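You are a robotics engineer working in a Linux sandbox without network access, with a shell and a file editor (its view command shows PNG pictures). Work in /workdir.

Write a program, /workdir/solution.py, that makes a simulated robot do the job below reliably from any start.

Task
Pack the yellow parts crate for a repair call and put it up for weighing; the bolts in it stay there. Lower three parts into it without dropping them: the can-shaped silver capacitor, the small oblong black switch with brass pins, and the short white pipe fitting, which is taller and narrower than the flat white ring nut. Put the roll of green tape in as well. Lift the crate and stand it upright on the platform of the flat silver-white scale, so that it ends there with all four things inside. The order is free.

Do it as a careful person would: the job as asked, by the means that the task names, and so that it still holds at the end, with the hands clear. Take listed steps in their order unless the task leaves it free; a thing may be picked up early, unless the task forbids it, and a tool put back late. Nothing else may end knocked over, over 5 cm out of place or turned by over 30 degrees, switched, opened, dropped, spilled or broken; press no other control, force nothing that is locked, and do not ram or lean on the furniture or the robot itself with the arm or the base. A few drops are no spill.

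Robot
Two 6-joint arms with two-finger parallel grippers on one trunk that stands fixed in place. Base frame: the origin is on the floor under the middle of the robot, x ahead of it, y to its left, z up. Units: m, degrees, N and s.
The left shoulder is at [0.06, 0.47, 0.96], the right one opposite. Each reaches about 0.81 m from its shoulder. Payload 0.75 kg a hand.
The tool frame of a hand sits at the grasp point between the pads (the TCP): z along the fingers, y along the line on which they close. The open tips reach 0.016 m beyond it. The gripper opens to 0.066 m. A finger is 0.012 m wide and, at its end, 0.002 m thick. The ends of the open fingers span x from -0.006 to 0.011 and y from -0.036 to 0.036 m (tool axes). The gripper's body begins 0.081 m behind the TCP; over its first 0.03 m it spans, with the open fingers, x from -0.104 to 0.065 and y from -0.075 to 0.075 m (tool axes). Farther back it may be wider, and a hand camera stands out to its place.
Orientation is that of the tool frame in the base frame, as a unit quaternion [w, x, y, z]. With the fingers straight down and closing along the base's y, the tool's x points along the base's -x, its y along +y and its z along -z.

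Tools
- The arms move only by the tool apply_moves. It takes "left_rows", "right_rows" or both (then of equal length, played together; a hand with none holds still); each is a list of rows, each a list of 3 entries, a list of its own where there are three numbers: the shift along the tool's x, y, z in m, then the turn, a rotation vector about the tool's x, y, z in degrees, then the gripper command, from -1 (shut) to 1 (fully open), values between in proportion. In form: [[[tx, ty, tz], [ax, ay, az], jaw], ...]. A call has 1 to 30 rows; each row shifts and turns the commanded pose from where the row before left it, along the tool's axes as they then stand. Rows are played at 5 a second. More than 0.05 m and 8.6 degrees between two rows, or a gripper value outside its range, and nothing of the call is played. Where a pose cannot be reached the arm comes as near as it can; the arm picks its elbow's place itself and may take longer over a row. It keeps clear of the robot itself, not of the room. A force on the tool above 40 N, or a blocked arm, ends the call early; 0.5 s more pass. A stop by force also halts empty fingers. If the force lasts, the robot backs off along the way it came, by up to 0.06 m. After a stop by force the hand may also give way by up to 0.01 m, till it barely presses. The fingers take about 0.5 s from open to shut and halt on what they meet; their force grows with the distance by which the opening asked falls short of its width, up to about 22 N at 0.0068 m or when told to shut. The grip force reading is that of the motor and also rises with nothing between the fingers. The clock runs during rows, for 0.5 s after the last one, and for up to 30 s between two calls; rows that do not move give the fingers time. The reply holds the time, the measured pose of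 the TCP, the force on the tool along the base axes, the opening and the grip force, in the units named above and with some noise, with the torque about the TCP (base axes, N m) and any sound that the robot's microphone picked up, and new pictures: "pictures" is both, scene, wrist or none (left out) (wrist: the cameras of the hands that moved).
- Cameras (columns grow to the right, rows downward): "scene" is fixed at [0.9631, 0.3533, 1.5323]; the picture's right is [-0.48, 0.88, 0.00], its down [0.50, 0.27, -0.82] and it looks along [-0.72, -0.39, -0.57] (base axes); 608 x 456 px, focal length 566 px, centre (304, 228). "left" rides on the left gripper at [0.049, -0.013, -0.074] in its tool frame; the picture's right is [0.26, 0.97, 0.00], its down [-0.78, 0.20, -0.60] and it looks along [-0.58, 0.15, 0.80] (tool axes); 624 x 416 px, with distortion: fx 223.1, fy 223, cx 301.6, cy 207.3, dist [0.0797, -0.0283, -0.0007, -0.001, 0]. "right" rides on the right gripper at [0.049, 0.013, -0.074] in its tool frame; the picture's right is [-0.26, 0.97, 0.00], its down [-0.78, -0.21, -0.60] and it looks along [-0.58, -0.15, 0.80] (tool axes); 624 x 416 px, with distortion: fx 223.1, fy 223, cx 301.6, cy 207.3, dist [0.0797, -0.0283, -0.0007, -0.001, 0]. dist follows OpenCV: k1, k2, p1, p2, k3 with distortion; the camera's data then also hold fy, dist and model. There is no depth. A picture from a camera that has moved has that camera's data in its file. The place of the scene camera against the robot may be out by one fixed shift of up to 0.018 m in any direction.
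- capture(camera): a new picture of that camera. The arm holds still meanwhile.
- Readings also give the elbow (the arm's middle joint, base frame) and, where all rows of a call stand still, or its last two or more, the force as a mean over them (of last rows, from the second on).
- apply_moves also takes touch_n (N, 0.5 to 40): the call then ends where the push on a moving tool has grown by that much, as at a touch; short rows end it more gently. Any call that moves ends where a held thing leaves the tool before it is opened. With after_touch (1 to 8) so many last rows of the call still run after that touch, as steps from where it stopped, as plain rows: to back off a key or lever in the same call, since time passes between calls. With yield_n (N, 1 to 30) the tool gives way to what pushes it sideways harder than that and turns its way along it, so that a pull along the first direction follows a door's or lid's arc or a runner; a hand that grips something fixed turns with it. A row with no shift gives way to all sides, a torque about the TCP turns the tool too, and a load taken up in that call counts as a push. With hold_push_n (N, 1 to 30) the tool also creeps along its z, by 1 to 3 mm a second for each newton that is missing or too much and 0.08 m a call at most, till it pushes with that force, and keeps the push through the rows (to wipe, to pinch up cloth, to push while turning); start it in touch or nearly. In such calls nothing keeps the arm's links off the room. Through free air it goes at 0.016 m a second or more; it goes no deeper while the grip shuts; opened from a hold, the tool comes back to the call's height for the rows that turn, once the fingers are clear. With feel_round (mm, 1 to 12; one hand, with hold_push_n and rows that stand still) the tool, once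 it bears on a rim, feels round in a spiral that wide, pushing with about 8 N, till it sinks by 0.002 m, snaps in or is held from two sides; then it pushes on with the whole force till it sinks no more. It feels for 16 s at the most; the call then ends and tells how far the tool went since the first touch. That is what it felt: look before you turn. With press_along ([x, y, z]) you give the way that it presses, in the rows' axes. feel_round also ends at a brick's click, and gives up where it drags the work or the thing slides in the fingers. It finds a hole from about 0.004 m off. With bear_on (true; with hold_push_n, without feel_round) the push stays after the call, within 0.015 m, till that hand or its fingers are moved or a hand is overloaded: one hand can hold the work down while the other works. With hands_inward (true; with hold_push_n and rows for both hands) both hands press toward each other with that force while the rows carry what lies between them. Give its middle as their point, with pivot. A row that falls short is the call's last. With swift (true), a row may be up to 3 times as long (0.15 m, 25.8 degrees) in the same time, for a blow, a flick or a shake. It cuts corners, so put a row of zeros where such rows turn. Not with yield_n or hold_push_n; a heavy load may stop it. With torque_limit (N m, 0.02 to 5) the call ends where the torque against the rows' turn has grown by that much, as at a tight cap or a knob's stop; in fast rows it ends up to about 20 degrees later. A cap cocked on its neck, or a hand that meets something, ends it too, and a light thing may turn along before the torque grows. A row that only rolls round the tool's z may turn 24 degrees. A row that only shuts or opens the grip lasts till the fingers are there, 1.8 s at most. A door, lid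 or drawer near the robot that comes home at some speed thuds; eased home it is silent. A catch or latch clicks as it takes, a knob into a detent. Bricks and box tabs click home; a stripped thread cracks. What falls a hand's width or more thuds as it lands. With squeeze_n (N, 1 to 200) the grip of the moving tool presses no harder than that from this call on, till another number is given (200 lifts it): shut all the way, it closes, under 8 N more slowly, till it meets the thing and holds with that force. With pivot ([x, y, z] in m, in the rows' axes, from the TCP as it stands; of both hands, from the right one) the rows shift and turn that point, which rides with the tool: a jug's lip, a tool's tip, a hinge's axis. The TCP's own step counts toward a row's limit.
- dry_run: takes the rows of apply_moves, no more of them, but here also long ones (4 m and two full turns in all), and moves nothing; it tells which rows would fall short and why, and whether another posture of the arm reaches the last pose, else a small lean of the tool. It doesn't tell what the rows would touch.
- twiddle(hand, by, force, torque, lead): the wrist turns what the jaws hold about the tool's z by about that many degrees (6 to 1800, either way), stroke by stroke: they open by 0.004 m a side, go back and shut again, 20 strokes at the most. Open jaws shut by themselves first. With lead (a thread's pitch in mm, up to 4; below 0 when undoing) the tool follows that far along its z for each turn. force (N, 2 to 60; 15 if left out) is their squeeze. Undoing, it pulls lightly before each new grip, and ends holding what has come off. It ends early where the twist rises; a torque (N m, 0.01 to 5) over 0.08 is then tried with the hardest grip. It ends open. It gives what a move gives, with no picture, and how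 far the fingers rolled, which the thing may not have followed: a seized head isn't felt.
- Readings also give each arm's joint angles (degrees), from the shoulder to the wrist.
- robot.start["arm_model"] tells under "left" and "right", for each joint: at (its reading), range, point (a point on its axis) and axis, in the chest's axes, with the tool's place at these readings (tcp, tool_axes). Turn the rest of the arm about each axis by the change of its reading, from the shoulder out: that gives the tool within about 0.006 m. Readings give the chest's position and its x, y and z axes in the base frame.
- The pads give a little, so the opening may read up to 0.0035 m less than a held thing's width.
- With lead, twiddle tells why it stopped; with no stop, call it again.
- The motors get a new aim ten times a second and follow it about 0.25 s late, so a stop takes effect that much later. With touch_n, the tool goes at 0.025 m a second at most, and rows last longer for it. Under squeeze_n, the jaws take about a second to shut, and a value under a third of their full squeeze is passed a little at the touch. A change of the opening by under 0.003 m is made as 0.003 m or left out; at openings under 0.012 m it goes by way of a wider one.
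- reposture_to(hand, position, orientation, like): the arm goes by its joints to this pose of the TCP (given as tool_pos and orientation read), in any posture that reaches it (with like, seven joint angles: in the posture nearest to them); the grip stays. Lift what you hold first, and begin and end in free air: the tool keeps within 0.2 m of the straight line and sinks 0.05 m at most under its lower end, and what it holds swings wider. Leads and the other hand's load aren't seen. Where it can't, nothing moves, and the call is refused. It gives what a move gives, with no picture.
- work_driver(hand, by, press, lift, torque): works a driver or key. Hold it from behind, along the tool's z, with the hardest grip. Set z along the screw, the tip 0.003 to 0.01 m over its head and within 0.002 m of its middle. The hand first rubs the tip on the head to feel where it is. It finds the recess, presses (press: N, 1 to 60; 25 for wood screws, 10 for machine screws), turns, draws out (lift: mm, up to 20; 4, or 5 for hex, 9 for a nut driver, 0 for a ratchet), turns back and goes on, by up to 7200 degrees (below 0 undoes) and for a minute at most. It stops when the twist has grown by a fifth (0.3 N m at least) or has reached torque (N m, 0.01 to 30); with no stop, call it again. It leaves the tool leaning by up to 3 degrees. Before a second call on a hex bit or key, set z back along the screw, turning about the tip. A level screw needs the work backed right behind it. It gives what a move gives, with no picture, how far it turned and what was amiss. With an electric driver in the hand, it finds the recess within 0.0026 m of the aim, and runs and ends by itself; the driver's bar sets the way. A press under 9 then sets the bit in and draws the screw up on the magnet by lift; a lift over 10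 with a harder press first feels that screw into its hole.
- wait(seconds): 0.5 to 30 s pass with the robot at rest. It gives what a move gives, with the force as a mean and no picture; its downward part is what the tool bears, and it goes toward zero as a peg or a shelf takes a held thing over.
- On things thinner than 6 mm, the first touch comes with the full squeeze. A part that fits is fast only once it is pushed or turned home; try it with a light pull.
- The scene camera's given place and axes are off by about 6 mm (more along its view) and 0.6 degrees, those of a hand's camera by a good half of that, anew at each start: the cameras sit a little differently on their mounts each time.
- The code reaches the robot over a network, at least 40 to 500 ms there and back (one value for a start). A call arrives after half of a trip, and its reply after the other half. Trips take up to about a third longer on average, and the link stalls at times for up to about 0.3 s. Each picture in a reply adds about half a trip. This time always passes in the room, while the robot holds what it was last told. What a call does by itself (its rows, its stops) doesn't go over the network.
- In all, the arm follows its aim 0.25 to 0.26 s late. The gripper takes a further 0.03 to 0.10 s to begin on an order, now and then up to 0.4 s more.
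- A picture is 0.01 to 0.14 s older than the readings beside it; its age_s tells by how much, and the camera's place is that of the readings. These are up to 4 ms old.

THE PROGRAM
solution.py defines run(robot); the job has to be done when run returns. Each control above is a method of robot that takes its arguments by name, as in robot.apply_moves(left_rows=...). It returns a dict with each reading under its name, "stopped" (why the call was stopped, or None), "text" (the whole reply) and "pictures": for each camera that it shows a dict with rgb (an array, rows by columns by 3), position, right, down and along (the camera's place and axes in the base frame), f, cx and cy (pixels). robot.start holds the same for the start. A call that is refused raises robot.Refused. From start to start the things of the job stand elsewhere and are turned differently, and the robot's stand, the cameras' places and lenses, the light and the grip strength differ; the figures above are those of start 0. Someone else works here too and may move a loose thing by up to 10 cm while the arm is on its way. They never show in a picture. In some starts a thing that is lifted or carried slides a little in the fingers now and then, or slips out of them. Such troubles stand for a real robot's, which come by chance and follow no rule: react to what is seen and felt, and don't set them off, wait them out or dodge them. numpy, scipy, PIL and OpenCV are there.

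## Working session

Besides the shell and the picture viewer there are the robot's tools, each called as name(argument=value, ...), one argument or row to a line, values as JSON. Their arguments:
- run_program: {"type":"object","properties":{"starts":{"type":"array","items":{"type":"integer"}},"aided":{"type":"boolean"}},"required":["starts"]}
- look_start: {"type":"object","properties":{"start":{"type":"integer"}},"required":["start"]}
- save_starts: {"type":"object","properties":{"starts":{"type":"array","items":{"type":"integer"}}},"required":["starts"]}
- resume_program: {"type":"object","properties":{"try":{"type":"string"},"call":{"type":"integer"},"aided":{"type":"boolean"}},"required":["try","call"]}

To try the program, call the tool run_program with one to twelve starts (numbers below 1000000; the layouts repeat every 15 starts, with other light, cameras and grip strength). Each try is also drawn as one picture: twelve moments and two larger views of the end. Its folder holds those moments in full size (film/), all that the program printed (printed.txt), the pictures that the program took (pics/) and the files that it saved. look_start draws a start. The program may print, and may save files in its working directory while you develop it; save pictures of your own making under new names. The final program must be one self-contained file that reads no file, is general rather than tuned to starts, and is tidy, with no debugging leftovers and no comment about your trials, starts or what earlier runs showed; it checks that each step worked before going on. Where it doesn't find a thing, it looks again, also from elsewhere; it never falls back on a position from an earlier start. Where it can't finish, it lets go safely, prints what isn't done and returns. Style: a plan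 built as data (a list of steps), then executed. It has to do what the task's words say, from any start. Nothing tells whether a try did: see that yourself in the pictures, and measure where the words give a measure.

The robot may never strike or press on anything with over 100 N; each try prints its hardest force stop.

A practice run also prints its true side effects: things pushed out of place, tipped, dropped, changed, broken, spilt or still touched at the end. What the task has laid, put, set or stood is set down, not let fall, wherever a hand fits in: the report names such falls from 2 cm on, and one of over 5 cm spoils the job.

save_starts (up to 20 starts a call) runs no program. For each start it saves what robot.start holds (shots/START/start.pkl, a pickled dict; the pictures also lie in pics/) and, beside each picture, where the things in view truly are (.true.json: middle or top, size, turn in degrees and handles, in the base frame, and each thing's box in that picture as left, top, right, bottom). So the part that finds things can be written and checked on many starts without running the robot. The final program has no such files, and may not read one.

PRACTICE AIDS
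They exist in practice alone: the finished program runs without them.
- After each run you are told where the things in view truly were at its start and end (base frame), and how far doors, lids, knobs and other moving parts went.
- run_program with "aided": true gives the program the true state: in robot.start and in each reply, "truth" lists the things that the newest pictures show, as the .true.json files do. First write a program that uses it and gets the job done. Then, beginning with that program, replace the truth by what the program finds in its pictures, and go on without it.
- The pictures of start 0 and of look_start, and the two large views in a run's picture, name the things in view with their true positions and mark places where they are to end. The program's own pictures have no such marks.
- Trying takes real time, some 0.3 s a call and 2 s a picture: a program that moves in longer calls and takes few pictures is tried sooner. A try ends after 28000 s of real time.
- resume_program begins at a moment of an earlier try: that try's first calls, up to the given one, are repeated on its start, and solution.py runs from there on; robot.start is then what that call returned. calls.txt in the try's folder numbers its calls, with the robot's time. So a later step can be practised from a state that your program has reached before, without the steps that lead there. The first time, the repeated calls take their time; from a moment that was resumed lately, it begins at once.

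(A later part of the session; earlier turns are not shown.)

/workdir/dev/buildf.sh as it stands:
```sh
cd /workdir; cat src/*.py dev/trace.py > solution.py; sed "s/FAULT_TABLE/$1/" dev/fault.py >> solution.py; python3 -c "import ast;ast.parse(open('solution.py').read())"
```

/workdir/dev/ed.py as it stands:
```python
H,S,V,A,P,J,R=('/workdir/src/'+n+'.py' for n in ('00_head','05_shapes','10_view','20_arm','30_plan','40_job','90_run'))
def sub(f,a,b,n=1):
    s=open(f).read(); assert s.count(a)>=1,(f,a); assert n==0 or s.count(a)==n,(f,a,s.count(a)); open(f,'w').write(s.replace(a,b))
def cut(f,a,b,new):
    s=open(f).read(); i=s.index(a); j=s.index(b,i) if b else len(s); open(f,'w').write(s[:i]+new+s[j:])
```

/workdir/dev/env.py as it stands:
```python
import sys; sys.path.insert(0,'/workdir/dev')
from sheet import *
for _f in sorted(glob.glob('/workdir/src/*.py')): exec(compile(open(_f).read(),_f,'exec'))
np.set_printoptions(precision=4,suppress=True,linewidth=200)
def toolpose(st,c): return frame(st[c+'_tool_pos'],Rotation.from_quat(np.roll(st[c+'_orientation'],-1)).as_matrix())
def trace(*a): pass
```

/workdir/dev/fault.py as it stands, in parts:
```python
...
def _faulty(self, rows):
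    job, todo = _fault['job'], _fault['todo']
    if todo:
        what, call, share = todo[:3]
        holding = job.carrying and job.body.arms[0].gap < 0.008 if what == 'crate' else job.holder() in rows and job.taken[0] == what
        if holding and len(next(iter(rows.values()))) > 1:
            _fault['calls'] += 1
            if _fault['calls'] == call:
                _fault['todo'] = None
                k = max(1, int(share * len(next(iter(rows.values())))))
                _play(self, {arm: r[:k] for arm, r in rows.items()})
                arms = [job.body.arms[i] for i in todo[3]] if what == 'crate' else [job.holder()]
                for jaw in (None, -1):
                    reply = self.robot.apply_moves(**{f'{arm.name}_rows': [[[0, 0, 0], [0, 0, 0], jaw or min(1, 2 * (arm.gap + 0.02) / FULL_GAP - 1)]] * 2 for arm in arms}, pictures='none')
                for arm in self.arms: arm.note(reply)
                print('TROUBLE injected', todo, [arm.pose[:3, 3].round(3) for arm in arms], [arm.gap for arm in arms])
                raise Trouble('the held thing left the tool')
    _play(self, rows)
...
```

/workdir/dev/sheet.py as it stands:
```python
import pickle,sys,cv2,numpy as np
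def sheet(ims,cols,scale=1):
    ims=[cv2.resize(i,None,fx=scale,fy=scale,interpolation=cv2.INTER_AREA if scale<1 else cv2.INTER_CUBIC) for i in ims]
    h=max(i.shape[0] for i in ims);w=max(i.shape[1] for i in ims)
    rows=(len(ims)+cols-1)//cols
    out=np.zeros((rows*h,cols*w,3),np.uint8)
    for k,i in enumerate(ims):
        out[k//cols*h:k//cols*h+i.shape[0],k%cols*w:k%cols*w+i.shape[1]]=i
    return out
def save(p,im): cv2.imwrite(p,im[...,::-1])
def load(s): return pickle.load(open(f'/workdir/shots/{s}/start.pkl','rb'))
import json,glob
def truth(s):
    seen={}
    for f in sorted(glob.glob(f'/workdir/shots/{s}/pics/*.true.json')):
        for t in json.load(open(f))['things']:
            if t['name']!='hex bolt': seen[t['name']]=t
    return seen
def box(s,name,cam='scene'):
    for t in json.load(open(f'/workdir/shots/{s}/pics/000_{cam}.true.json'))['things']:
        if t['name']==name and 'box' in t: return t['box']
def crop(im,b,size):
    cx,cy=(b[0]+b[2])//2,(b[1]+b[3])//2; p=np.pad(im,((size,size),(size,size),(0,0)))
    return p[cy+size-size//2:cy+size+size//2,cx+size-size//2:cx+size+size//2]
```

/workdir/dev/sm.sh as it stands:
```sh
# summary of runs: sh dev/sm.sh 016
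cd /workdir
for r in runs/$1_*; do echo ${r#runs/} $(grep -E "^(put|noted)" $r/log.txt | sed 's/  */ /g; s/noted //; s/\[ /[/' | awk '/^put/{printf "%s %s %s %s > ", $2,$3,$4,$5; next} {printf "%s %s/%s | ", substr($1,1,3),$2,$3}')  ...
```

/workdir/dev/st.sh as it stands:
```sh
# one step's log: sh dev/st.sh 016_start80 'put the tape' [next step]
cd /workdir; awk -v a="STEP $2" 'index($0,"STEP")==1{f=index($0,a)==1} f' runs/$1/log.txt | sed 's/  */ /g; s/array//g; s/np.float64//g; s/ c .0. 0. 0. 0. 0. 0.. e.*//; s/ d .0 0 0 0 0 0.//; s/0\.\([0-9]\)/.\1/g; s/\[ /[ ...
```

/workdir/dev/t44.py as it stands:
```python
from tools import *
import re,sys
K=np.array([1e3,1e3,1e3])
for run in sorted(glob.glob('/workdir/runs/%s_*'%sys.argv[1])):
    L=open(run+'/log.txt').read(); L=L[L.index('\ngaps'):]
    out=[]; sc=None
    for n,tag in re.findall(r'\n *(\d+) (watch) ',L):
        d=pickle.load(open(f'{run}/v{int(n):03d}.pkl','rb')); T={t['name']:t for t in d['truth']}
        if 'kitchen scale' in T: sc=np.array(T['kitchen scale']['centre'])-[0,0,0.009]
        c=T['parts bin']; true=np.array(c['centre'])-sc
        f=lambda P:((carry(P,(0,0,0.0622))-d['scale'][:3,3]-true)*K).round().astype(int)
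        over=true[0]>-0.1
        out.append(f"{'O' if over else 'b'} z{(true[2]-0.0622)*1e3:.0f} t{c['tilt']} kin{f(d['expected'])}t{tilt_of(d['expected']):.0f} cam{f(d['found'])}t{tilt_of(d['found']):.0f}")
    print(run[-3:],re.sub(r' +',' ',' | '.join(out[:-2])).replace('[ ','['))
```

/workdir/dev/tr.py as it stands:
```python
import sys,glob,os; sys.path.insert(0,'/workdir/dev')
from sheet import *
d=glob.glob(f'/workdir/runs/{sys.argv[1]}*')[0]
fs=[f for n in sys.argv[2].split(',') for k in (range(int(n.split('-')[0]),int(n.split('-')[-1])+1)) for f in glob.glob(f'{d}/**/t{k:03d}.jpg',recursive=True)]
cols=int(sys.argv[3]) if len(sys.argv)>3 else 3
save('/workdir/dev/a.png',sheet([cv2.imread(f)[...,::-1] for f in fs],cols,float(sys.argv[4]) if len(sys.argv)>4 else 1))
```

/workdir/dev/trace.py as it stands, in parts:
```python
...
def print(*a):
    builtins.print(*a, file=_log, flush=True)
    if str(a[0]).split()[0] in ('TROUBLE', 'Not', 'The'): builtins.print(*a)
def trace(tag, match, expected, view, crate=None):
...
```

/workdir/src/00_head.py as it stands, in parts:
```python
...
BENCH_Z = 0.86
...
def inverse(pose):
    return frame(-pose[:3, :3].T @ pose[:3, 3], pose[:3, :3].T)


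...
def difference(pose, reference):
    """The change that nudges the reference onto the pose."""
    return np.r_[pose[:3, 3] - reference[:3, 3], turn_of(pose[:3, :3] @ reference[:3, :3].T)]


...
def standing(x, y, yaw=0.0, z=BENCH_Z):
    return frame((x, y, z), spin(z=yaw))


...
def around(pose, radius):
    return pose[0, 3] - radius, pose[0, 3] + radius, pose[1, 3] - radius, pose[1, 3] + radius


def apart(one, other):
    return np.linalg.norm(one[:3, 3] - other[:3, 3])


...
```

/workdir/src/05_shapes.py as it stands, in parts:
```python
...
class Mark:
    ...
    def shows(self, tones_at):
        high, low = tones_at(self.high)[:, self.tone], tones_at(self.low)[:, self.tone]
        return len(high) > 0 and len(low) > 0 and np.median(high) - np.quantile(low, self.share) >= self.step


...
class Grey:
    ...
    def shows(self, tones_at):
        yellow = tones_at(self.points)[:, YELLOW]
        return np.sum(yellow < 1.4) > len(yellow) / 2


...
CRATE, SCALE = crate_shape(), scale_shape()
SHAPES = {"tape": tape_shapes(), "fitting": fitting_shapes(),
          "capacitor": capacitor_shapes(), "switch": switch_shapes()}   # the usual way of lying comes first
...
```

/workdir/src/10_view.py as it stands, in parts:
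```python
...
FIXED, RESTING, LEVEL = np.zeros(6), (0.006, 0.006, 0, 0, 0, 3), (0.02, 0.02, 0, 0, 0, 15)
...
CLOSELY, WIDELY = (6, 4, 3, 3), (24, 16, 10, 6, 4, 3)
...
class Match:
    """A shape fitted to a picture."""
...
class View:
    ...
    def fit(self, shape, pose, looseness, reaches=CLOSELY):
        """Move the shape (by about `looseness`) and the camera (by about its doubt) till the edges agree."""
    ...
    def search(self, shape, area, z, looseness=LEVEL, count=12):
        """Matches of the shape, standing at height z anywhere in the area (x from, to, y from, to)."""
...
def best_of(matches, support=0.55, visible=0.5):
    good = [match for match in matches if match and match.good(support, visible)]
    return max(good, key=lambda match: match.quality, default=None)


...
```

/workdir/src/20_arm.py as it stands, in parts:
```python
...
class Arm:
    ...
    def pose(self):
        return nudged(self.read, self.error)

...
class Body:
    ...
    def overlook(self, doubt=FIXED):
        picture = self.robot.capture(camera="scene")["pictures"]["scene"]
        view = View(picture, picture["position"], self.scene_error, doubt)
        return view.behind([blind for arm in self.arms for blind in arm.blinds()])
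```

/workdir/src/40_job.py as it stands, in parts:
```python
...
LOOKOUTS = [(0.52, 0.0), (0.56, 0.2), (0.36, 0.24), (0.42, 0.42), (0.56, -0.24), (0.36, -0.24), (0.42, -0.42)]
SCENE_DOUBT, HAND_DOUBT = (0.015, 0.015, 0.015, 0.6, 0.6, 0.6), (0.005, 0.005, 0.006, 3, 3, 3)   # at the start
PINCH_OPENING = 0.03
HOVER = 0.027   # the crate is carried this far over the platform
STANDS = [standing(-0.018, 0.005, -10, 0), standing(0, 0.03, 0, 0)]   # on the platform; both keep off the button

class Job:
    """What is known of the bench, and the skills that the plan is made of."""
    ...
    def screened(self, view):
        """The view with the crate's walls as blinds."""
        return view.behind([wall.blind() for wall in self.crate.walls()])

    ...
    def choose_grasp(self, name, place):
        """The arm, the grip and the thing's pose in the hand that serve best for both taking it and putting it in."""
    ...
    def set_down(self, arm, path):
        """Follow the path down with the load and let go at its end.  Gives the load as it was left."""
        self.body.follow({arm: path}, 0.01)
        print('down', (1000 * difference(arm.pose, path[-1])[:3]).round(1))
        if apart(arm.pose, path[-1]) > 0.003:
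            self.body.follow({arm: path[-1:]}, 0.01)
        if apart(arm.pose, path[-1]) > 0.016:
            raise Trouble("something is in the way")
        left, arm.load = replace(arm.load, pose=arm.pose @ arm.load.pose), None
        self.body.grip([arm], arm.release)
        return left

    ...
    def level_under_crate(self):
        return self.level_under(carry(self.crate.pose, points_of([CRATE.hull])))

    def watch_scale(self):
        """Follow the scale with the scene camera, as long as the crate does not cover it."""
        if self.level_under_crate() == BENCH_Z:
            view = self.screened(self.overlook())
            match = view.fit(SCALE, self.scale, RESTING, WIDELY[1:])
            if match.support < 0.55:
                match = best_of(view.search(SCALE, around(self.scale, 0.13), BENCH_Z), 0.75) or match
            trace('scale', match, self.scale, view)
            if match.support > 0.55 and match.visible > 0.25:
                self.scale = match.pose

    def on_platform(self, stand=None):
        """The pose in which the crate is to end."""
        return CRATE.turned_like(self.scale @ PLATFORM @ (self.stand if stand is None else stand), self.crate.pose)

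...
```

```bash
cd /workdir/dev; export OPENBLAS_NUM_THREADS=1; sh st.sh 017_start106 'put the tape' | cut -c1-130 | tail -n +5 | head -12;  sh st.sh 017_start107 'put the fitting' | cut -c1-130 | tail -n +5| head -12; sh st.sh 017_start105 'put the capacitor' | cut -c1-130 | tail -n +5| head -40; python3 tr.py 017_start105 33,38,44,52 2 0.9
```

```text
 22 aim .99/.88/1 [.337 -.364 .86 ] 1 d [3 5 0 0 0 3] c [.1 -0. 1.3 1.2 .1 -0. ] e [-1.3 -1.3 -1. .5 .3 -2.3]
gap tape .0139 [-.3 3.2 3.1]
put 6.2 [26. -74. 14.]
TROUBLE injected ('tape', 2, .1) [([.344, -.31 , 1.061])] [.0]
TROUBLE put the tape into the crate: the held thing left the tool
 23 watch 1.00/1.00/1 [.353 -.04 .86 ] -4
 24 tape .97/1.00/1 [.346 -.331 .86 ] 1 d [4 5 0 0 0 1] c [.1 0. -.9 .2 .7 -0. ] e [-1. -1. .2 1.6 .4 -2.3]
 25 fitting 1.00/.77/1 [.466 -.385 .86 ] 4 d [-1 4 0 0 0 4] c [-.1 -0. .4 -0. -.3 -0. ] e [-.9 -1. -.7 1.8 1.2 -2.3]
grasp tape right 4.8
 26 aim .99/.86/1 [.351 -.33 .86 ] 0 d [5 1 0 0 0 0] c [-0. -0. 1.1 .4 -.4 -0. ] e [-.7 -.8 -.6 1.8 1.2 -2.3]
gap tape .0137 [.7 1.1 1.5]
put 5.7 [29. -74. 14.]
gap fitting .0098 [.5 -.7 -.9]
put 12.1 [8. -68. 29.]
TROUBLE injected ('fitting', 2, .1) [([.416, -.34 , 1.069])] [.0]
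TROUBLE put the fitting into the crate: the held thing left the tool
 37 watch .99/1.00/1 [.354 -.063 .86 ] -12
 38 fitting none
 39 fitting 1.00/1.00/1 [.399 -.324 .86 ] 0 d [-16 44 0 0 0 0] c [-0. 0. -.2 .1 .1 0. ] e [-.7 -2.1 -.5 2.9 1. 1. ]
grasp fitting right 12.0
 40 aim .98/.85/1 [.403 -.321 .86 ] 0 d [4 3 0 0 0 0] c [-0. 0. .2 .1 .1 -0. ] e [-.6 -1.6 -.5 3. 1.1 1. ]
gap fitting .0088 [.5 -1.3 -1.7]
put 12.1 [7. -71. 29.]
 41 watch .98/.94/1 [.354 -.063 .86 ] -12
gap capacitor .0376 [.3 1.3 -.4]
put 9.9 [0. 85. 4.]
TROUBLE injected ('capacitor', 2, .1) [([.374, .156, 1.112])] [.0]
TROUBLE put the capacitor into the crate: the held thing left the tool
 30 watch .97/1.00/1 [.369 -.011 .86 ] -1
 31 capacitor none
 32 capacitor .79/.55/1 [.309 .136 .86 ] 8 d [-63 -15 0 0 0 8] c [-0. -0. -2.4 .1 -.7 0. ] e [1.4 -2.2 -2.8 1.2 2.9 0. ]
TROUBLE put the capacitor into the crate: no hand gets at the capacitor
 33 watch .97/1.00/1 [.369 -.011 .86 ] -1
 34 capacitor none
 35 capacitor none
 36 guess none
 37 guess .99/1.00/1 [.313 .132 .86 ] 9 d []
 38 capacitor none
 39 capacitor none
 40 crate .99/.42/1 [.369 -.011 .86 ] -1 c [.5 -1.4 2. -.3 -0. -.1] e [.7 -1.1 -2.7 1.3 2.3 0. ]
 41 inside .57/1.00/1 [.347 .063 .89 ] 2 d [-22 74 30 -6 8 3] c [.3 .5 -1.6 0. -.2 -0. ] e [1.1 -2.5 -.7 1. 2.3 -0. ]
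 42 crate .88/.44/1 [.369 -.011 .86 ] -1 c [.6 -3.3 -.6 1. .2 .2] e [-2.9 -5.4 1.3 -.2 -.9 .2]
 43 inside .52/1.00/1 [.349 .022 .889] -1 d [-20 33 29 6 1 0] c [-.1 0. -1.6 -.2 0. 0. ] e [-2.4 -8.7 .7 .8 -.7 .4]
 44 guess none
 45 guess .47/.90/1 [.514 -.07 .86 ] -1 d [] c [-0. -.5 -5.8 1.1 -.7 0. ] e [.9 -2. -.6 1. 2.3 -0. ]
 46 capacitor none
 47 capacitor none
 48 guess none
 49 guess none
 50 guess none
 51 guess none
 52 guess none
 53 guess none
 54 guess none
 55 guess none
 56 guess none
 57 guess none
 58 guess none
 59 guess .51/.69/1 [.588 -.092 .86 ] 2 d [] c [.1 .1 -.5 -.1 .2 -0. ] e [-1. -3.6 .3 .8 -.7 .4]
 60 capacitor none
 61 capacitor none
TROUBLE put the capacitor into the crate: the capacitor is not to be seen
STEP put the capacitor into the crate
 71 guess none
```

```bash
cd /workdir/dev; export OPENBLAS_NUM_THREADS=1; cat > t46.py <<'E'
from tools import *
class Rb: 
    start=load(0); Refused=Exception
j=Job(Rb); j.crate.pose=standing(0.37,0,0); j.scale=standing(0.55,0); j.crate.bare[:]=True
for y in (0.141,0.155,0.17,0.19,0.25):
  for yaw in (8,50,90):
    yy=y+(0.035*abs(np.sin(np.radians(yaw))))
    j.loose['capacitor']=Match(SHAPES['capacitor'][1],standing(0.32,yy,yaw))
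    t=time.time()
    try: a,g,l=j.choose_grasp('capacitor',(0.03,0.085)); P=j.loose['capacitor'].pose@inverse(l.pose); print('   ',y,yaw,P[:3,2].round(2),round(time.time()-t,1))
    except Trouble as e: print(y,yaw,e)
E
python3 t46.py | paste - - | cut -c1-150
```

```text
0.141 8 no hand gets at the capacitor	grasp capacitor left 36.5
    0.141 50 [ 0.05 -0.26 -0.96] 2.1	grasp capacitor left 20.0
    0.141 90 [-0.   -0.17 -0.98] 2.2	grasp capacitor left 131.4
    0.155 8 [-0.61 -0.43 -0.66] 0.6	grasp capacitor left 24.3
    0.155 50 [-0.06 -0.18 -0.98] 2.6	grasp capacitor left 18.3
    0.155 90 [ 0.  0. -1.] 2.3	grasp capacitor left 38.8
    0.17 8 [ 0.04 -0.27 -0.96] 2.1	grasp capacitor left 15.2
    0.17 50 [ 0.05 -0.04 -1.  ] 2.2	grasp capacitor left 11.1
    0.17 90 [ 0.  0. -1.] 2.2	grasp capacitor left 18.1
    0.19 8 [ 0.02 -0.14 -0.99] 2.3	grasp capacitor left 10.3
    0.19 50 [ 0.  0. -1.] 2.2	grasp capacitor left 11.1
    0.19 90 [ 0.  0. -1.] 2.1	grasp capacitor left 9.4
    0.25 8 [ 0.  0. -1.] 2.2	grasp capacitor left 10.3
    0.25 50 [ 0.  0. -1.] 2.1	grasp capacitor left 11.1
    0.25 90 [ 0.  0. -1.] 2.1	
```

```bash
cd /workdir/dev; python3 - <<'E'
from ed import *
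sub(J, "STANDS = [standing(-0.018, 0.005, -10, 0), standing(0, 0.03, 0, 0)]", "STANDS = [standing(-0.021, 0.007, -11, 0), standing(0, 0.03, 0, 0)]")
sub(J, '''        if apart(arm.pose, path[-1]) > 0.016:
''', '''        print('rest', (1000 * difference(arm.pose, path[-1])[:3]).round(1))
        if apart(arm.pose, path[-1]) > 0.016:
''')
sub('/workdir/dev/fault.py', "[[[0, 0, 0], [0, 0, 0], jaw or min(", "[[[0, 0, -0.02 * (what == 'crate' and len(arms) == 1 and jaw is None)], [0, 0, 0], jaw or min(")
E
cd ..; sh dev/buildf.sh "[('fitting',2,0.35),('capacitor',2,0.1),('switch',2,0.3),('capacitor',1,0.7),('tape',2,0.35),('crate',2,0.5,[1]),('capacitor',2,0.2),('capacitor',2,1.0)]"
```

```text
(no output)
```

run_program(
  starts=[127,128,129,130,131,132,133,134],
  aided=true,
)

```text
start 127: the program ran to its end; ended at 292 s after 120 calls; force stops 0; side effects: capacitor was dropped, not set down; picture: runs/019_start127/film.png
truly, at the start (base frame, m): run capacitor middle [0.405, 0.273, 0.909], turned -108.0 degrees; parts bin middle [0.365, -0.061, 0.922], turned 0.0 degrees; pressure switch middle [0.516, 0.262, 0.873], turned 179.0 degrees; union tailpiece middle [0.514, -0.258, 0.881], turned 101.0 degrees; insulating tape middle [0.331, -0.365, 0.869], turned -13.0 degrees; kitchen scale pan top [0.55, -0.032, 0.878], turned 0.0 degrees; hex bolt middle [0.338, -0.126, 0.869], turned -18.0 degrees; hex bolt middle [0.396, -0.133, 0.869], turned -4.0 degrees; hex bolt middle [0.341, -0.087, 0.869], turned 2.0 degrees; hex bolt middle [0.335, 0.002, 0.869], turned 12.0 degrees; hex bolt middle [0.387, -0.084, 0.869], turned 2.0 degrees; hex bolt middle [0.336, -0.038, 0.869], turned -10.0 degrees; hex bolt middle [0.39, 0.004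, 0.869], turned 24.0 degrees; hex bolt middle [0.392, -0.045, 0.869], turned -5.0 degrees; kitchen scale middle [0.55, -0.05, 0.869], turned 0.0 degrees; kitchen scale tare button middle [0.605, -0.136, 0.879], slid to -0.0 (shut 0.0, open 0.002)
truly, at the end (base frame, m): run capacitor middle [0.514, 0.033, 0.902], turned 25.0 degrees; parts bin middle [0.529, -0.025, 0.94], turned -11.0 degrees; pressure switch middle [0.538, -0.034, 0.895], turned 180.0 degrees; union tailpiece middle [0.494, -0.09, 0.914], turned -164.0 degrees; insulating tape middle [0.551, -0.109, 0.895], turned -23.0 degrees; kitchen scale pan top [0.55, -0.032, 0.878], turned 0.0 degrees; long nut driver middle [0.548, 0.437, 0.871], turned -90.0 degrees; pliers middle [0.428, -0.887, 0.868], turned -20.0 degrees
truly, parts that move: kitchen scale tare button slides from 0 (shut) to 2 (open) mm: -0 at the start, -0 to -0 on the way, -0 at the end; shaft seal box lid turns from 0 (shut) to 150 (open) degrees: -0 at the start, -0 to -0 on the way, -0 at the end; upper puller jaw turns from -6 (shut) to 28 (open) degrees: 19.3 at the start, 19.3 to 19.3 on the way, 19.3 at the end
cwd /workdir/runs/019_start127 fault ('capacitor', 2, 1.0)
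TROUBLE injected ('capacitor', 2, 1.0) [array([ 0.363, -0.017,  1.112])] [0.0]
TROUBLE put the capacitor into the crate: the held thing left the tool
The packed crate stands on the scale.

start 128: the program ran to its end; ended at 360 s after 149 calls; force stops 0; side effects: none; picture: runs/019_start128/film.png
truly, at the start (base frame, m): run capacitor middle [0.307, 0.121, 0.909], turned 92.0 degrees; parts bin middle [0.37, -0.05, 0.922], turned 0.0 degrees; pressure switch middle [0.431, 0.191, 0.873], turned -59.0 degrees; union tailpiece middle [0.499, -0.305, 0.881], turned -10.0 degrees; insulating tape middle [0.362, -0.353, 0.869], turned 136.0 degrees; kitchen scale pan top [0.55, -0.032, 0.878], turned 0.0 degrees; hex bolt middle [0.343, -0.115, 0.869], turned -18.0 degrees; hex bolt middle [0.346, -0.076, 0.869], turned 2.0 degrees; hex bolt middle [0.402, -0.122, 0.869], turned -4.0 degrees; hex bolt middle [0.341, -0.027, 0.869], turned -10.0 degrees; hex bolt middle [0.392, -0.072, 0.869], turned 2.0 degrees; hex bolt middle [0.34, 0.013, 0.869], turned 13.0 degrees; long nut driver middle [0.548, 0.437, 0.871], turned -90.0 degrees; kitchen scale middle [0.55, -0.05, 0.869], turned 0.0 degrees
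truly, at the end (base frame, m): run capacitor middle [0.53, 0.023, 0.935], turned 37.0 degrees; parts bin middle [0.526, -0.022, 0.94], turned -11.0 degrees; pressure switch middle [0.542, -0.027, 0.897], turned -15.0 degrees; union tailpiece middle [0.487, -0.094, 0.917], turned -71.0 degrees; insulating tape middle [0.529, -0.1, 0.895], turned 113.0 degrees; long nut driver middle [0.548, 0.437, 0.871], turned -90.0 degrees; steel parts dish middle [0.45, 0.79, 0.881], turned -90.0 degrees; pliers middle [0.428, -0.887, 0.868], turned -20.0 degrees; rubber mallet middle [0.65, 0.72, 0.889], turned -86.0 degrees
truly, parts that move: kitchen scale tare button slides from 0 (shut) to 2 (open) mm: -0 at the start, -0 to -0 on the way, -0 at the end; upper puller jaw turns from -6 (shut) to 28 (open) degrees: 19.3 at the start, 19.3 to 19.3 on the way, 19.3 at the end; front puller jaw turns from -6 (shut) to 28 (open) degrees: -1.2 at the start, -1.2 to -1.2 on the way, -1.2 at the end; puller spindle slides from -60 (shut) to 2 (open) mm: 0 at the start, 0 to 0 on the way, 0 at the end
cwd /workdir/runs/019_start128 fault ('fitting', 2, 0.35)
TROUBLE put the fitting into the crate: the fitting is not where it was
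TROUBLE injected ('fitting', 2, 0.35) [array([ 0.449, -0.27 ,  1.08 ])] [0.0]
TROUBLE put the fitting into the crate: the held thing left the tool
The packed crate stands on the scale.

start 129: the program ran to its end; ended at 362 s after 148 calls; force stops 0; side effects: none; picture: runs/019_start129/film.png
truly, at the start (base frame, m): run capacitor middle [0.457, 0.288, 0.909], turned -81.0 degrees; parts bin middle [0.355, -0.02, 0.922], turned -168.0 degrees; pressure switch middle [0.543, 0.196, 0.873], turned -5.0 degrees; union tailpiece middle [0.468, -0.264, 0.881], turned 164.0 degrees; insulating tape middle [0.359, -0.247, 0.869], turned -141.0 degrees; kitchen scale pan top [0.55, 0.018, 0.878], turned 0.0 degrees; hex bolt middle [0.344, -0.089, 0.869], turned -144.0 degrees; hex bolt middle [0.332, -0.042, 0.869], turned -173.0 degrees; hex bolt middle [0.329, -0.003, 0.869], turned -166.0 degrees; hex bolt middle [0.309, 0.044, 0.869], turned -172.0 degrees; hex bolt middle [0.397, -0.075, 0.869], turned -155.0 degrees; hex bolt middle [0.388, -0.037, 0.869], turned -178.0 degrees; hex bolt middle [0.368, 0.05, 0.869], turned 174.0 degrees; hex bolt middle [0.373, 0.01, 0.869], turned -166.0 degrees; kitchen scale middle [0.55, 0.0, 0.869], turned 0.0 degrees; kitchen scale tare button middle [0.605, -0.086, 0.879], slid to -0.0 (shut 0.0, open 0.002)
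truly, at the end (base frame, m): run capacitor middle [0.543, 0.116, 0.901], turned 80.0 degrees; parts bin middle [0.53, 0.025, 0.94], turned 170.0 degrees; pressure switch middle [0.554, 0.028, 0.898], turned -5.0 degrees; union tailpiece middle [0.498, -0.01, 0.913], turned -170.0 degrees; insulating tape middle [0.547, -0.028, 0.897], turned 138.0 degrees; housing screw middle [0.515, -0.64, 0.864], turned -10.0 degrees; long nut driver middle [0.548, 0.487, 0.871], turned -90.0 degrees; housing screw middle [0.523, -0.675, 0.864], turned -1.0 degrees; pliers middle [0.428, -0.838, 0.868], turned -20.0 degrees; wire brush middle [0.6, -0.72, 0.88], turned -82.0 degrees
truly, parts that move: kitchen scale tare button slides from 0 (shut) to 2 (open) mm: -0 at the start, -0 to -0 on the way, -0 at the end; shaft seal box lid turns from 0 (shut) to 150 (open) degrees: -0 at the start, -0 to -0 on the way, -0 at the end; repair kit box lid turns from 0 (shut) to 150 (open) degrees: -0 at the start, -0 to -0 on the way, -0 at the end; front puller jaw turns from -6 (shut) to 28 (open) degrees: -1.2 at the start, -1.2 to -1.2 on the way, -1.2 at the end
cwd /workdir/runs/019_start129 fault ('capacitor', 2, 0.1)
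TROUBLE injected ('capacitor', 2, 0.1) [array([0.444, 0.267, 1.111])] [0.0]
TROUBLE put the capacitor into the crate: the held thing left the tool
The packed crate stands on the scale.

start 130: the program ran to its end; ended at 328 s after 144 calls; force stops 0; side effects: none; picture: runs/019_start130/film.png
truly, at the start (base frame, m): run capacitor middle [0.338, 0.171, 0.909], turned 85.0 degrees; parts bin middle [0.373, -0.055, 0.922], turned -178.0 degrees; pressure switch middle [0.584, 0.145, 0.873], turned -37.0 degrees; union tailpiece middle [0.436, -0.258, 0.881], turned -141.0 degrees; insulating tape middle [0.32, -0.263, 0.869], turned -166.0 degrees; kitchen scale pan top [0.55, -0.032, 0.878], turned 0.0 degrees; hex bolt middle [0.35, -0.121, 0.869], turned -154.0 degrees; hex bolt middle [0.339, 0.016, 0.869], turned 178.0 degrees; hex bolt middle [0.347, -0.072, 0.869], turned 177.0 degrees; hex bolt middle [0.405, -0.117, 0.869], turned -166.0 degrees; hex bolt middle [0.398, 0.011, 0.869], turned 164.0 degrees; hex bolt middle [0.35, -0.033, 0.869], turned -176.0 degrees; hex bolt middle [0.402, -0.077, 0.869], turned 172.0 degrees; hex bolt middle [0.396, -0.028, 0.869], turned -176.0 degrees; kitchen scale middle [0.55, -0.05, 0.869], turned 0.0 degrees; kitchen scale tare button middle [0.605, -0.136, 0.879], slid to -0.0 (shut 0.0, open 0.002)
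truly, at the end (base frame, m): run capacitor middle [0.546, 0.071, 0.931], turned 159.0 degrees; parts bin middle [0.531, -0.017, 0.94], turned 169.0 degrees; pressure switch middle [0.561, 0.018, 0.9], turned -6.0 degrees; union tailpiece middle [0.49, -0.078, 0.903], turned -68.0 degrees; insulating tape middle [0.558, -0.053, 0.898], turned 154.0 degrees; long nut driver middle [0.548, 0.437, 0.871], turned -90.0 degrees; steel parts dish middle [0.45, 0.79, 0.881], turned -90.0 degrees; rubber mallet middle [0.65, 0.72, 0.889], turned -86.0 degrees; pliers middle [0.428, -0.888, 0.868], turned -20.0 degrees
truly, parts that move: kitchen scale tare button slides from 0 (shut) to 2 (open) mm: -0 at the start, -0 to -0 on the way, -0 at the end; shaft seal box lid turns from 0 (shut) to 150 (open) degrees: -0 at the start, -0 to -0 on the way, -0 at the end; repair kit box lid turns from 0 (shut) to 150 (open) degrees: -0 at the start, -0 to -0 on the way, -0 at the end; bearing box lid turns from 0 (shut) to 150 (open) degrees: -0 at the start, -0 to -0 on the way, -0 at the end
cwd /workdir/runs/019_start130 fault ('switch', 2, 0.3)
TROUBLE injected ('switch', 2, 0.3) [array([0.515, 0.11 , 1.062])] [0.0]
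TROUBLE put the switch into the crate: the held thing left the tool
The packed crate stands on the scale.

start 131: the program ran to its end; ended at 373 s after 141 calls; force stops 0; side effects: none; picture: runs/019_start131/film.png
truly, at the start (base frame, m): run capacitor middle [0.367, 0.295, 0.909], turned 30.0 degrees; parts bin middle [0.354, -0.03, 0.922], turned -180.0 degrees; pressure switch middle [0.521, 0.244, 0.873], turned -104.0 degrees; union tailpiece middle [0.478, -0.228, 0.881], turned -58.0 degrees; insulating tape middle [0.358, -0.322, 0.869], turned -21.0 degrees; kitchen scale pan top [0.55, 0.018, 0.878], turned 0.0 degrees; hex bolt middle [0.329, -0.095, 0.869], turned -156.0 degrees; hex bolt middle [0.322, 0.042, 0.869], turned 176.0 degrees; hex bolt middle [0.327, -0.046, 0.869], turned 175.0 degrees; hex bolt middle [0.332, -0.008, 0.869], turned -178.0 degrees; hex bolt middle [0.384, -0.093, 0.869], turned -167.0 degrees; hex bolt middle [0.383, -0.053, 0.869], turned 170.0 degrees; hex bolt middle [0.381, 0.035, 0.869], turned 162.0 degrees; hex bolt middle [0.378, -0.004, 0.869], turned -177.0 degrees; kitchen scale middle [0.55, 0.0, 0.869], turned 0.0 degrees; kitchen scale tare button middle [0.605, -0.086, 0.879], slid to -0.0 (shut 0.0, open 0.002)
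truly, at the end (base frame, m): run capacitor middle [0.552, 0.113, 0.902], turned -100.0 degrees; parts bin middle [0.531, 0.024, 0.94], turned 170.0 degrees; pressure switch middle [0.551, 0.034, 0.9], turned 176.0 degrees; union tailpiece middle [0.5, -0.012, 0.915], turned -5.0 degrees; insulating tape middle [0.553, -0.02, 0.899], turned -23.0 degrees; housing screw middle [0.515, -0.64, 0.864], turned -10.0 degrees; long nut driver middle [0.548, 0.487, 0.871], turned -90.0 degrees; pliers middle [0.428, -0.838, 0.868], turned -20.0 degrees; wire brush middle [0.6, -0.72, 0.88], turned -82.0 degrees
truly, parts that move: kitchen scale tare button slides from 0 (shut) to 2 (open) mm: -0 at the start, -0 to -0 on the way, -0 at the end; shaft seal box lid turns from 0 (shut) to 150 (open) degrees: -0 at the start, -0 to -0 on the way, -0 at the end; repair kit box lid turns from 0 (shut) to 150 (open) degrees: -0 at the start, -0 to -0 on the way, -0 at the end; upper puller jaw turns from -6 (shut) to 28 (open) degrees: 19.3 at the start, 19.3 to 19.3 on the way, 19.3 at the end
cwd /workdir/runs/019_start131 fault ('capacitor', 1, 0.7)
TROUBLE injected ('capacitor', 1, 0.7) [array([0.365, 0.293, 1.054])] [0.0]
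TROUBLE put the capacitor into the crate: the held thing left the tool
The packed crate stands on the scale.

start 132: the program ran to its end; ended at 335 s after 153 calls; force stops 0; side effects: none; picture: runs/019_start132/film.png
truly, at the start (base frame, m): run capacitor middle [0.35, 0.165, 0.909], turned 157.0 degrees; parts bin middle [0.37, -0.05, 0.922], turned 0.0 degrees; pressure switch middle [0.561, 0.139, 0.873], turned -89.0 degrees; union tailpiece middle [0.483, -0.393, 0.881], turned 65.0 degrees; insulating tape middle [0.334, -0.263, 0.869], turned -32.0 degrees; kitchen scale pan top [0.55, -0.032, 0.878], turned 0.0 degrees; hex bolt middle [0.343, -0.115, 0.869], turned -18.0 degrees; hex bolt middle [0.346, -0.076, 0.869], turned 2.0 degrees; hex bolt middle [0.341, -0.027, 0.869], turned -10.0 degrees; hex bolt middle [0.402, -0.122, 0.869], turned -4.0 degrees; hex bolt middle [0.392, -0.072, 0.869], turned 2.0 degrees; hex bolt middle [0.34, 0.013, 0.869], turned 13.0 degrees; hex bolt middle [0.395, 0.015, 0.869], turned 24.0 degrees; long nut driver middle [0.548, 0.437, 0.871], turned -90.0 degrees; kitchen scale middle [0.55, -0.05, 0.869], turned 0.0 degrees
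truly, at the end (base frame, m): run capacitor middle [0.537, 0.014, 0.934], turned 72.0 degrees; parts bin middle [0.531, -0.024, 0.94], turned -11.0 degrees; pressure switch middle [0.548, -0.033, 0.895], turned -4.0 degrees; union tailpiece middle [0.488, -0.091, 0.912], turned 153.0 degrees; insulating tape middle [0.546, -0.106, 0.891], turned -127.0 degrees; long nut driver middle [0.548, 0.437, 0.871], turned -90.0 degrees; steel parts dish middle [0.45, 0.79, 0.881], turned -90.0 degrees; rubber mallet middle [0.65, 0.72, 0.889], turned -86.0 degrees; pliers middle [0.428, -0.887, 0.868], turned -20.0 degrees
truly, parts that move: kitchen scale tare button slides from 0 (shut) to 2 (open) mm: -0 at the start, -0 to -0 on the way, -0 at the end; shaft seal box lid turns from 0 (shut) to 150 (open) degrees: -0 at the start, -0 to -0 on the way, -0 at the end; repair kit box lid turns from 0 (shut) to 150 (open) degrees: -0 at the start, -0 to -0 on the way, -0 at the end; bearing box lid turns from 0 (shut) to 150 (open) degrees: -0 at the start, -0 to -0 on the way, -0 at the end; upper puller jaw turns from -6 (shut) to 28 (open) degrees: 19.3 at the start, 19.3 to 19.3 on the way, 19.3 at the end; front puller jaw turns from -6 (shut) to 28 (open) degrees: -1.2 at the start, -1.2 to -1.2 on the way, -1.2 at the end; puller screw turns from -14400 (shut) to 480 (open) degrees: -0 at the start, -0 to -0 on the way, -0 at the end; puller spindle slides from -60 (shut) to 2 (open) mm: 0 at the start, 0 to 0 on the way, 0 at the end
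cwd /workdir/runs/019_start132 fault ('tape', 2, 0.35)
TROUBLE injected ('tape', 2, 0.35) [array([ 0.342, -0.199,  1.05 ])] [0.0]
TROUBLE put the tape into the crate: the held thing left the tool
TROUBLE put the fitting into the crate: the fitting is not where it was
The packed crate stands on the scale.

start 133: the program ran to its end; ended at 349 s after 147 calls; force stops 0; side effects: none; picture: runs/019_start133/film.png
truly, at the start (base frame, m): run capacitor middle [0.478, 0.193, 0.909], turned 39.0 degrees; parts bin middle [0.364, -0.001, 0.922], turned 0.0 degrees; pressure switch middle [0.406, 0.309, 0.873], turned 151.0 degrees; union tailpiece middle [0.505, -0.163, 0.881], turned -179.0 degrees; insulating tape middle [0.348, -0.175, 0.869], turned 120.0 degrees; kitchen scale pan top [0.55, 0.018, 0.878], turned 0.0 degrees; hex bolt middle [0.337, -0.067, 0.869], turned -18.0 degrees; hex bolt middle [0.34, -0.027, 0.869], turned 3.0 degrees; hex bolt middle [0.334, 0.061, 0.869], turned 13.0 degrees; hex bolt middle [0.396, -0.073, 0.869], turned -4.0 degrees; hex bolt middle [0.386, -0.023, 0.869], turned 2.0 degrees; hex bolt middle [0.335, 0.022, 0.869], turned -10.0 degrees; hex bolt middle [0.39, 0.015, 0.869], turned -5.0 degrees; hex bolt middle [0.389, 0.064, 0.869], turned 24.0 degrees; kitchen scale middle [0.55, 0.0, 0.869], turned 0.0 degrees; kitchen scale tare button middle [0.605, -0.086, 0.879], slid to -0.0 (shut 0.0, open 0.002)
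truly, at the end (base frame, m): run capacitor middle [0.545, 0.107, 0.931], turned 97.0 degrees; parts bin middle [0.53, 0.023, 0.94], turned -11.0 degrees; pressure switch middle [0.549, 0.04, 0.904], turned 168.0 degrees; union tailpiece middle [0.523, -0.038, 0.917], turned 132.0 degrees; insulating tape middle [0.558, -0.019, 0.896], turned 65.0 degrees; kitchen scale pan top [0.55, 0.018, 0.878], turned 0.0 degrees; housing screw middle [0.515, -0.64, 0.864], turned -10.0 degrees; long nut driver middle [0.548, 0.487, 0.871], turned -90.0 degrees; pliers middle [0.428, -0.838, 0.868], turned -20.0 degrees; wire brush middle [0.6, -0.72, 0.88], turned -82.0 degrees
truly, parts that move: kitchen scale tare button slides from 0 (shut) to 2 (open) mm: -0 at the start, -0 to -0 on the way, -0 at the end
cwd /workdir/runs/019_start133 fault ('crate', 2, 0.5, [1])
TROUBLE injected ('crate', 2, 0.5, [1]) [array([ 0.282, -0.054,  1.035])] [0.0027]
TROUBLE stand the crate on the scale: the held thing left the tool
The packed crate stands on the scale.

start 134: the program ran to its end; ended at 291 s after 134 calls; force stops 0; side effects: none; picture: runs/019_start134/film.png
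truly, at the start (base frame, m): run capacitor middle [0.312, 0.302, 0.909], turned 123.0 degrees; parts bin middle [0.351, -0.021, 0.922], turned 166.0 degrees; pressure switch middle [0.41, 0.183, 0.873], turned 33.0 degrees; union tailpiece middle [0.456, -0.317, 0.881], turned 46.0 degrees; insulating tape middle [0.344, -0.24, 0.869], turned 154.0 degrees; kitchen scale pan top [0.55, 0.018, 0.878], turned 0.0 degrees; hex bolt middle [0.312, -0.078, 0.869], turned -170.0 degrees; hex bolt middle [0.321, -0.031, 0.869], turned 162.0 degrees; hex bolt middle [0.337, 0.056, 0.869], turned 163.0 degrees; hex bolt middle [0.365, -0.089, 0.869], turned 179.0 degrees; hex bolt middle [0.373, -0.05, 0.869], turned 157.0 degrees; hex bolt middle [0.335, 0.006, 0.869], turned 168.0 degrees; hex bolt middle [0.393, 0.036, 0.869], turned 149.0 degrees; hex bolt middle [0.38, -0.001, 0.869], turned 169.0 degrees; kitchen scale middle [0.55, 0.0, 0.869], turned 0.0 degrees; kitchen scale tare button middle [0.605, -0.086, 0.879], slid to -0.0 (shut 0.0, open 0.002)
truly, at the end (base frame, m): run capacitor middle [0.547, 0.119, 0.901], turned 79.0 degrees; parts bin middle [0.526, 0.029, 0.94], turned 169.0 degrees; pressure switch middle [0.553, 0.032, 0.898], turned -5.0 degrees; union tailpiece middle [0.49, -0.006, 0.914], turned 75.0 degrees; insulating tape middle [0.539, -0.013, 0.898], turned 147.0 degrees; housing screw middle [0.515, -0.64, 0.864], turned -10.0 degrees; long nut driver middle [0.548, 0.487, 0.871], turned -90.0 degrees; housing screw middle [0.523, -0.675, 0.864], turned -1.0 degrees; pliers middle [0.428, -0.838, 0.868], turned -20.0 degrees; wire brush middle [0.6, -0.72, 0.88], turned -82.0 degrees
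truly, parts that move: kitchen scale tare button slides from 0 (shut) to 2 (open) mm: -0 at the start, -0 to -0 on the way, -0 at the end; upper puller jaw turns from -6 (shut) to 28 (open) degrees: 19.3 at the start, 19.3 to 19.3 on the way, 19.3 at the end; front puller jaw turns from -6 (shut) to 28 (open) degrees: -1.2 at the start, -1.2 to -1.2 on the way, -1.2 at the end; puller spindle slides from -60 (shut) to 2 (open) mm: 0 at the start, 0 to 0 on the way, 0 at the end
cwd /workdir/runs/019_start134 fault ('capacitor', 2, 0.2)
TROUBLE injected ('capacitor', 2, 0.2) [array([0.331, 0.258, 1.109])] [0.0]
TROUBLE put the capacitor into the crate: the held thing left the tool
The packed crate stands on the scale.
```

```bash
cd /workdir; for r in runs/019_*; do echo ${r#runs/} $(grep -E "^(down|rest)" $r/log.txt | sed 's/  */ /g; s/\[ /[/; s/down/|/; s/rest/>/'); done; sh dev/sm.sh 019; cd dev; python3 t44.py 019 | cut -c1-260
```

```text
019_start127 | [1. -1.4 0.8] > [1. -1.4 0.8] | [1.1 -0.3 2.1] > [1.1 -0.3 2.1] | [-1.5 -0.8 1.5] > [-1.5 -0.8 1.5]
019_start128 | [0.4 -1.7 -3.9] > [0.1 -1.3 -1.9] | [1.5 0.5 2. ] > [1.5 0.5 2. ] | [-1.6 -1.7 14. ] > [-1.6 -4.7 12.4] | [0.9 -0.8 0.5] > [0.9 -0.8 0.5]
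019_start129 | [3.5 0.7 -2.5] > [0.1 0.7 -2. ] | [-1.1 -0.8 -4.2] > [0.5 0.8 0.2] | [-0.5 0.7 -2. ] > [-0.5 0.7 -2. ] | [1.4 -1.4 3.7] > [0.4 0.6 1.8]
019_start130 | [0.5 -2.8 2.7] > [-0.4 -0.6 -3.2] | [-0.5 -3.3 1.3] > [1.2 0.5 0.2] | [0. -0.1 7.7] > [0.6 -0.7 7.1] | [-1.9 0.8 -3. ] > [0.2 0.5 -0.1]
019_start131 | [2.2 -0.6 0.6] > [2.2 -0.6 0.6] | [-0.4 -0.6 0.5] > [-0.4 -0.6 0.5] | [1.7 2. 3.3] > [-1. -0.7 -2.8] | [-3.3 -0.7 0.5] > [0.5 -1.7 -0.8]
019_start132 | [-1.1 -0.6 -3.9] > [1.9 2.2 -5.4] | [2.9 -2.2 0.1] > [0.3 -0. -0.3] | [1.2 0.8 -5.1] > [-0.7 0. 0.1] | [-0. 1. 0.4] > [-0. 1. 0.4]
019_start133 | [1.5 0.9 2.9] > [-1.3 -0.7 -1.3] | [-0.9 -1.8 -1.4] > [-0.9 -1.8 -1.4] | [-0.7 0.1 1.6] > [-0.7 0.1 1.6] | [-3.2 -0.6 1.7] > [1.2 -0.5 -0.4]
019_start134 | [0.2 0.7 -0.1] > [0.2 0.7 -0.1] | [1.7 -2. 1.5] > [1.7 -2. 1.5] | [1.2 0.1 -2.4] > [1.2 0.1 -2.4] | [-0.7 -0.1 2. ] > [-0.7 -0.1 2. ]
019_start127 8.1 [14. -5. 17.] > swi 0/13 | 5.3 [31. -73. 14.] > tap 0/7 | 13.0 [-4. 45. 5.] > cap 1/9 | 9.1 [-23. -71. 20.] > fit 0/4 | carry 2 [-21.1 6.7 0. 0. 0. -11. ] 11.9
019_start128 6.2 [18. 2. 16.] > swi 0/2 | 4.5 [13. -75. 13.] > tap 0/6 | 12.9 [-4. 46. 4.] > cap 1/3 | 9.7 [-3. -70. 27.] > 9.9 [-3. -70. 27.] > fit 0/21 | carry 4 [-25.7 10.3 0. 0. 0. -10.9] 16.8
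019_start129 0.5 [-19. -21. 13.] > swi 0/3 | 16.9 [-31. 57. 20.] > tap 0/3 | 9.0 [2. -50. 4.] > 15.8 [-4. -69. 16.] > cap 1/6 | 12.5 [-9. 60. 30.] > 12.6 [-9. 61. 29.] > 12.7 [-7. 54. 30.] > fit 0/23 | carry 4 [-21.4 7.4 0. 0. 0. 169.2] 11.8
019_start130 12.0 [-16. -25. 23.] > 4.5 [-19. -29. 16.] > swi 0/8 | 0.3 [-30. 40. 13.] > tap 0/3 | 9.9 [0. -87. 4.] > cap 0/1 | 5.6 [28. 70. 17.] > fit 0/1 | carry 3 [-18.6 13.4 0. 0. 0. 169.1] 10.4
019_start131 0.6 [-18. -18. 13.] > swi 0/4 | 10.8 [-32. 43. 21.] > tap 0/3 | 19.4 [2. -72. 17.] > 21.2 [-1. -74. 24.] > cap 1/6 | 14.0 [-11. 55. 32.] > fit 0/26 | carry 3 [-18.5 7.5 0. 0. 0. 169.3] 8.9
019_start132 17.0 [17. -8. 23.] > swi 0/2 | 6.2 [29. -73. 14.] > 6.9 [31. -74. 14.] > tap 0/3 | 16.2 [0. 42. 13.] > cap 0/8 | 8.4 [-22. -71. 20.] > fit 0/18 | carry 4 [-20.2 10.1 0. 0. 0. -11.2] 12.0
019_start133 0.8 [16. 19. 13.] > swi 0/3 | 0.4 [30. -39. 13.] > tap 0/9 | 7.3 [0. 85. 4.] > cap 0/1 | 14.5 [13. -50. 32.] > fit 2/35 | carry 3 [-20.9 4.9 0. 0. 0. -11.1] 11.6
019_start134 0.4 [-19. -19. 13.] > swi 0/14 | 8.4 [-21. 40. 19.] > tap 0/3 | 13.4 [-36. -85. 15.] > 24.4 [-2. -76. 23.] > cap 1/2 | 12.8 [-3. 53. 30.] > fit 0/24 | carry 3 [-24.8 10.1 0. 0. 0. 169. ] 16.1
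127 b z45 t2 kin[2 -4 2]t0 cam[1 -3 1]t2 | O z42 t1 kin[0 -3 2]t0 cam[0 1 2]t2 | O z18 t0 kin[2 2 3]t0 cam[0 1 3]t1
128 b z39 t3 kin[0 -2 3]t0 cam[0 -2 3]t3 | b z44 t1 kin[-1 -1 3]t0 cam[0 -2 3]t1 | O z43 t2 kin[0 -3 3]t0 cam[1 -3 4]t1 | O z39 t1 kin[2 -2 5]t0 cam[1 -2 5]t1 | O z18 t0 kin[1 -2 5]t0 cam[1 -2 6]t1
129 b z45 t4 kin[2 -2 1]t0 cam[0 -2 1]t4 | b z43 t0 kin[0 -1 1]t0 cam[0 -1 1]t1 | O z46 t1 kin[0 -2 2]t0 cam[0 -2 3]t1 | O z39 t2 kin[0 -1 3]t0 cam[-1 -1 3]t1 | O z18 t0 kin[-1 -3 5]t1 cam[-1 -3 5]t1
130 b z43 t3 kin[-2 -3 4]t0 cam[3 -5 3]t3 | b z42 t0 kin[3 -5 3]t0 cam[3 -6 3]t1 | O z44 t1 kin[2 -5 3]t0 cam[3 -5 3]t3 | O z18 t0 kin[-1 -8 7]t0 cam[1 -7 4]t3
131 b z43 t3 kin[1 3 5]t0 cam[3 3 3]t4 | b z41 t1 kin[2 4 2]t1 cam[2 3 2]t1 | O z45 t2 kin[1 3 2]t0 cam[0 1 -1]t1 | O z18 t0 kin[0 2 3]t0 cam[0 2 0]t3
132 b z41 t3 kin[2 -9 5]t0 cam[1 -9 3]t3 | b z43 t0 kin[0 -9 3]t0 cam[0 -8 1]t1 | O z44 t0 kin[0 -9 1]t0 cam[-1 -2 2]t1 | O z43 t1 kin[-2 -2 1]t1 cam[-2 -2 0]t1 | O z18 t0 kin[-2 -2 3]t0 cam[-1 -3 2]t1
133 b z-0 t0 kin[-1 -11 14]t1 cam[7 2 11]t5 | b z-0 t0 kin[7 2 11]t5 cam[6 -1 11]t5 | b z-0 t0 kin[2 -3 0]t0 cam[-1 0 0]t0 | b z-0 t0 kin[-1 0 0]t0 cam[0 0 1]t2 | b z-0 t0 kin[-1 0 0]t0 cam[-1 0 0]t0 | b z-0 t0 kin[-1 0 0]t0 cam[-1 0 0]t0 | b z43 t3 kin[3 -1 2
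134 b z44 t3 kin[1 -8 3]t0 cam[3 -6 4]t3 | b z41 t1 kin[3 -5 4]t0 cam[4 -5 5]t1 | O z39 t1 kin[4 -6 5]t0 cam[1 -2 3]t1 | O z18 t0 kin[1 -2 6]t0 cam[2 -1 4]t2
```

```bash
cd /workdir/dev; export OPENBLAS_NUM_THREADS=1; python3 - <<'E'
from tools import *
s=load(0); print([k for k in s]); print(np.array([load(k)['chest position'] for k in range(60)]).std(0)); print(s['arm_model']['left'] if 'arm_model' in s else None)
E
python3 - <<'E'
from ed import *
cut(J, '''    def watch_scale(self):''', '''    def on_platform(self''', '''    def watch_scale(self):
        """Follow the scale with the scene camera.  While the crate covers it, only a large move shows."""
        view = self.screened(self.overlook())
        match = view.fit(SCALE, self.scale, RESTING, WIDELY[1:])
        if match.support < 0.55:
            match = best_of(view.search(SCALE, around(self.scale, 0.13), BENCH_Z), 0.75)
        elif match.visible < 0.25 or self.level_under_crate() > BENCH_Z:
            match = None
        trace('scale', match, self.scale, view)
        if match:
            self.scale = match.pose

''')
sub(J, "(0.005, 0.005, 0.006, 3, 3, 3)   # at the start", "(0.005, 0.005, 0.006, 3, 3, 3)   # of an unchecked camera")
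E
```

```text
['stopped', 'text', 't', 'left_tool_pos', 'left_orientation', 'left_contact_force', 'left_wrist_torque', 'left_finger_gap', 'left_gripper_force', 'left_joint angles', 'left_elbow', 'right_tool_pos', 'right_orientation', 'right_contact_force', 'right_wrist_torque', 'right_finger_gap', 'right_gripper_force', 'right_joint angles', 'right_elbow', 'chest position', 'chest axes', 'pictures', 'arm_model']
[0.0001 0.0001 0.0001]
{'at': [59.8, 18.54, 0.0, 42.27, -0.02, 119.81, 59.75], 'range': [[-175.0, 175.0], [-104.0, 70.0], [0.0, 0.0], [2.0, 178.0], [-175.0, 175.0], [-105.0, 126.0], [-175.0, 175.0]], 'point': [[0.06, 0.47, -0.0481], [0.06, 0.47, 0.0], [0.06, 0.47, 0.0], [0.1364, 0.3388, 0.2655], [0.2242, 0.1879, 0.363], [0.2681, 0.1124, 0.4118], [0.2676, 0.1134, 0.3071]], 'axis': [[0.0, 0.0, -1.0], [0.8642, 0.5031, 0.0], [0.0, 0.0, 0.0], [0.8642, 0.5031, 0.0], [-0.4392, 0.7545, -0.4877], [0.8642, 0.5032, 0.0003], [0.0052, -0.0094, 0.9999]], 'slides': [False, False, False, False, False, False, False], 'tcp': [0.2672, 0.1143, 0.2121], 'tool_axes': [[-1.0, -0.0001, 0.0044], [0.0, 1.0, 0.0094], [-0.0044, 0.0094, -0.9999]]}
```

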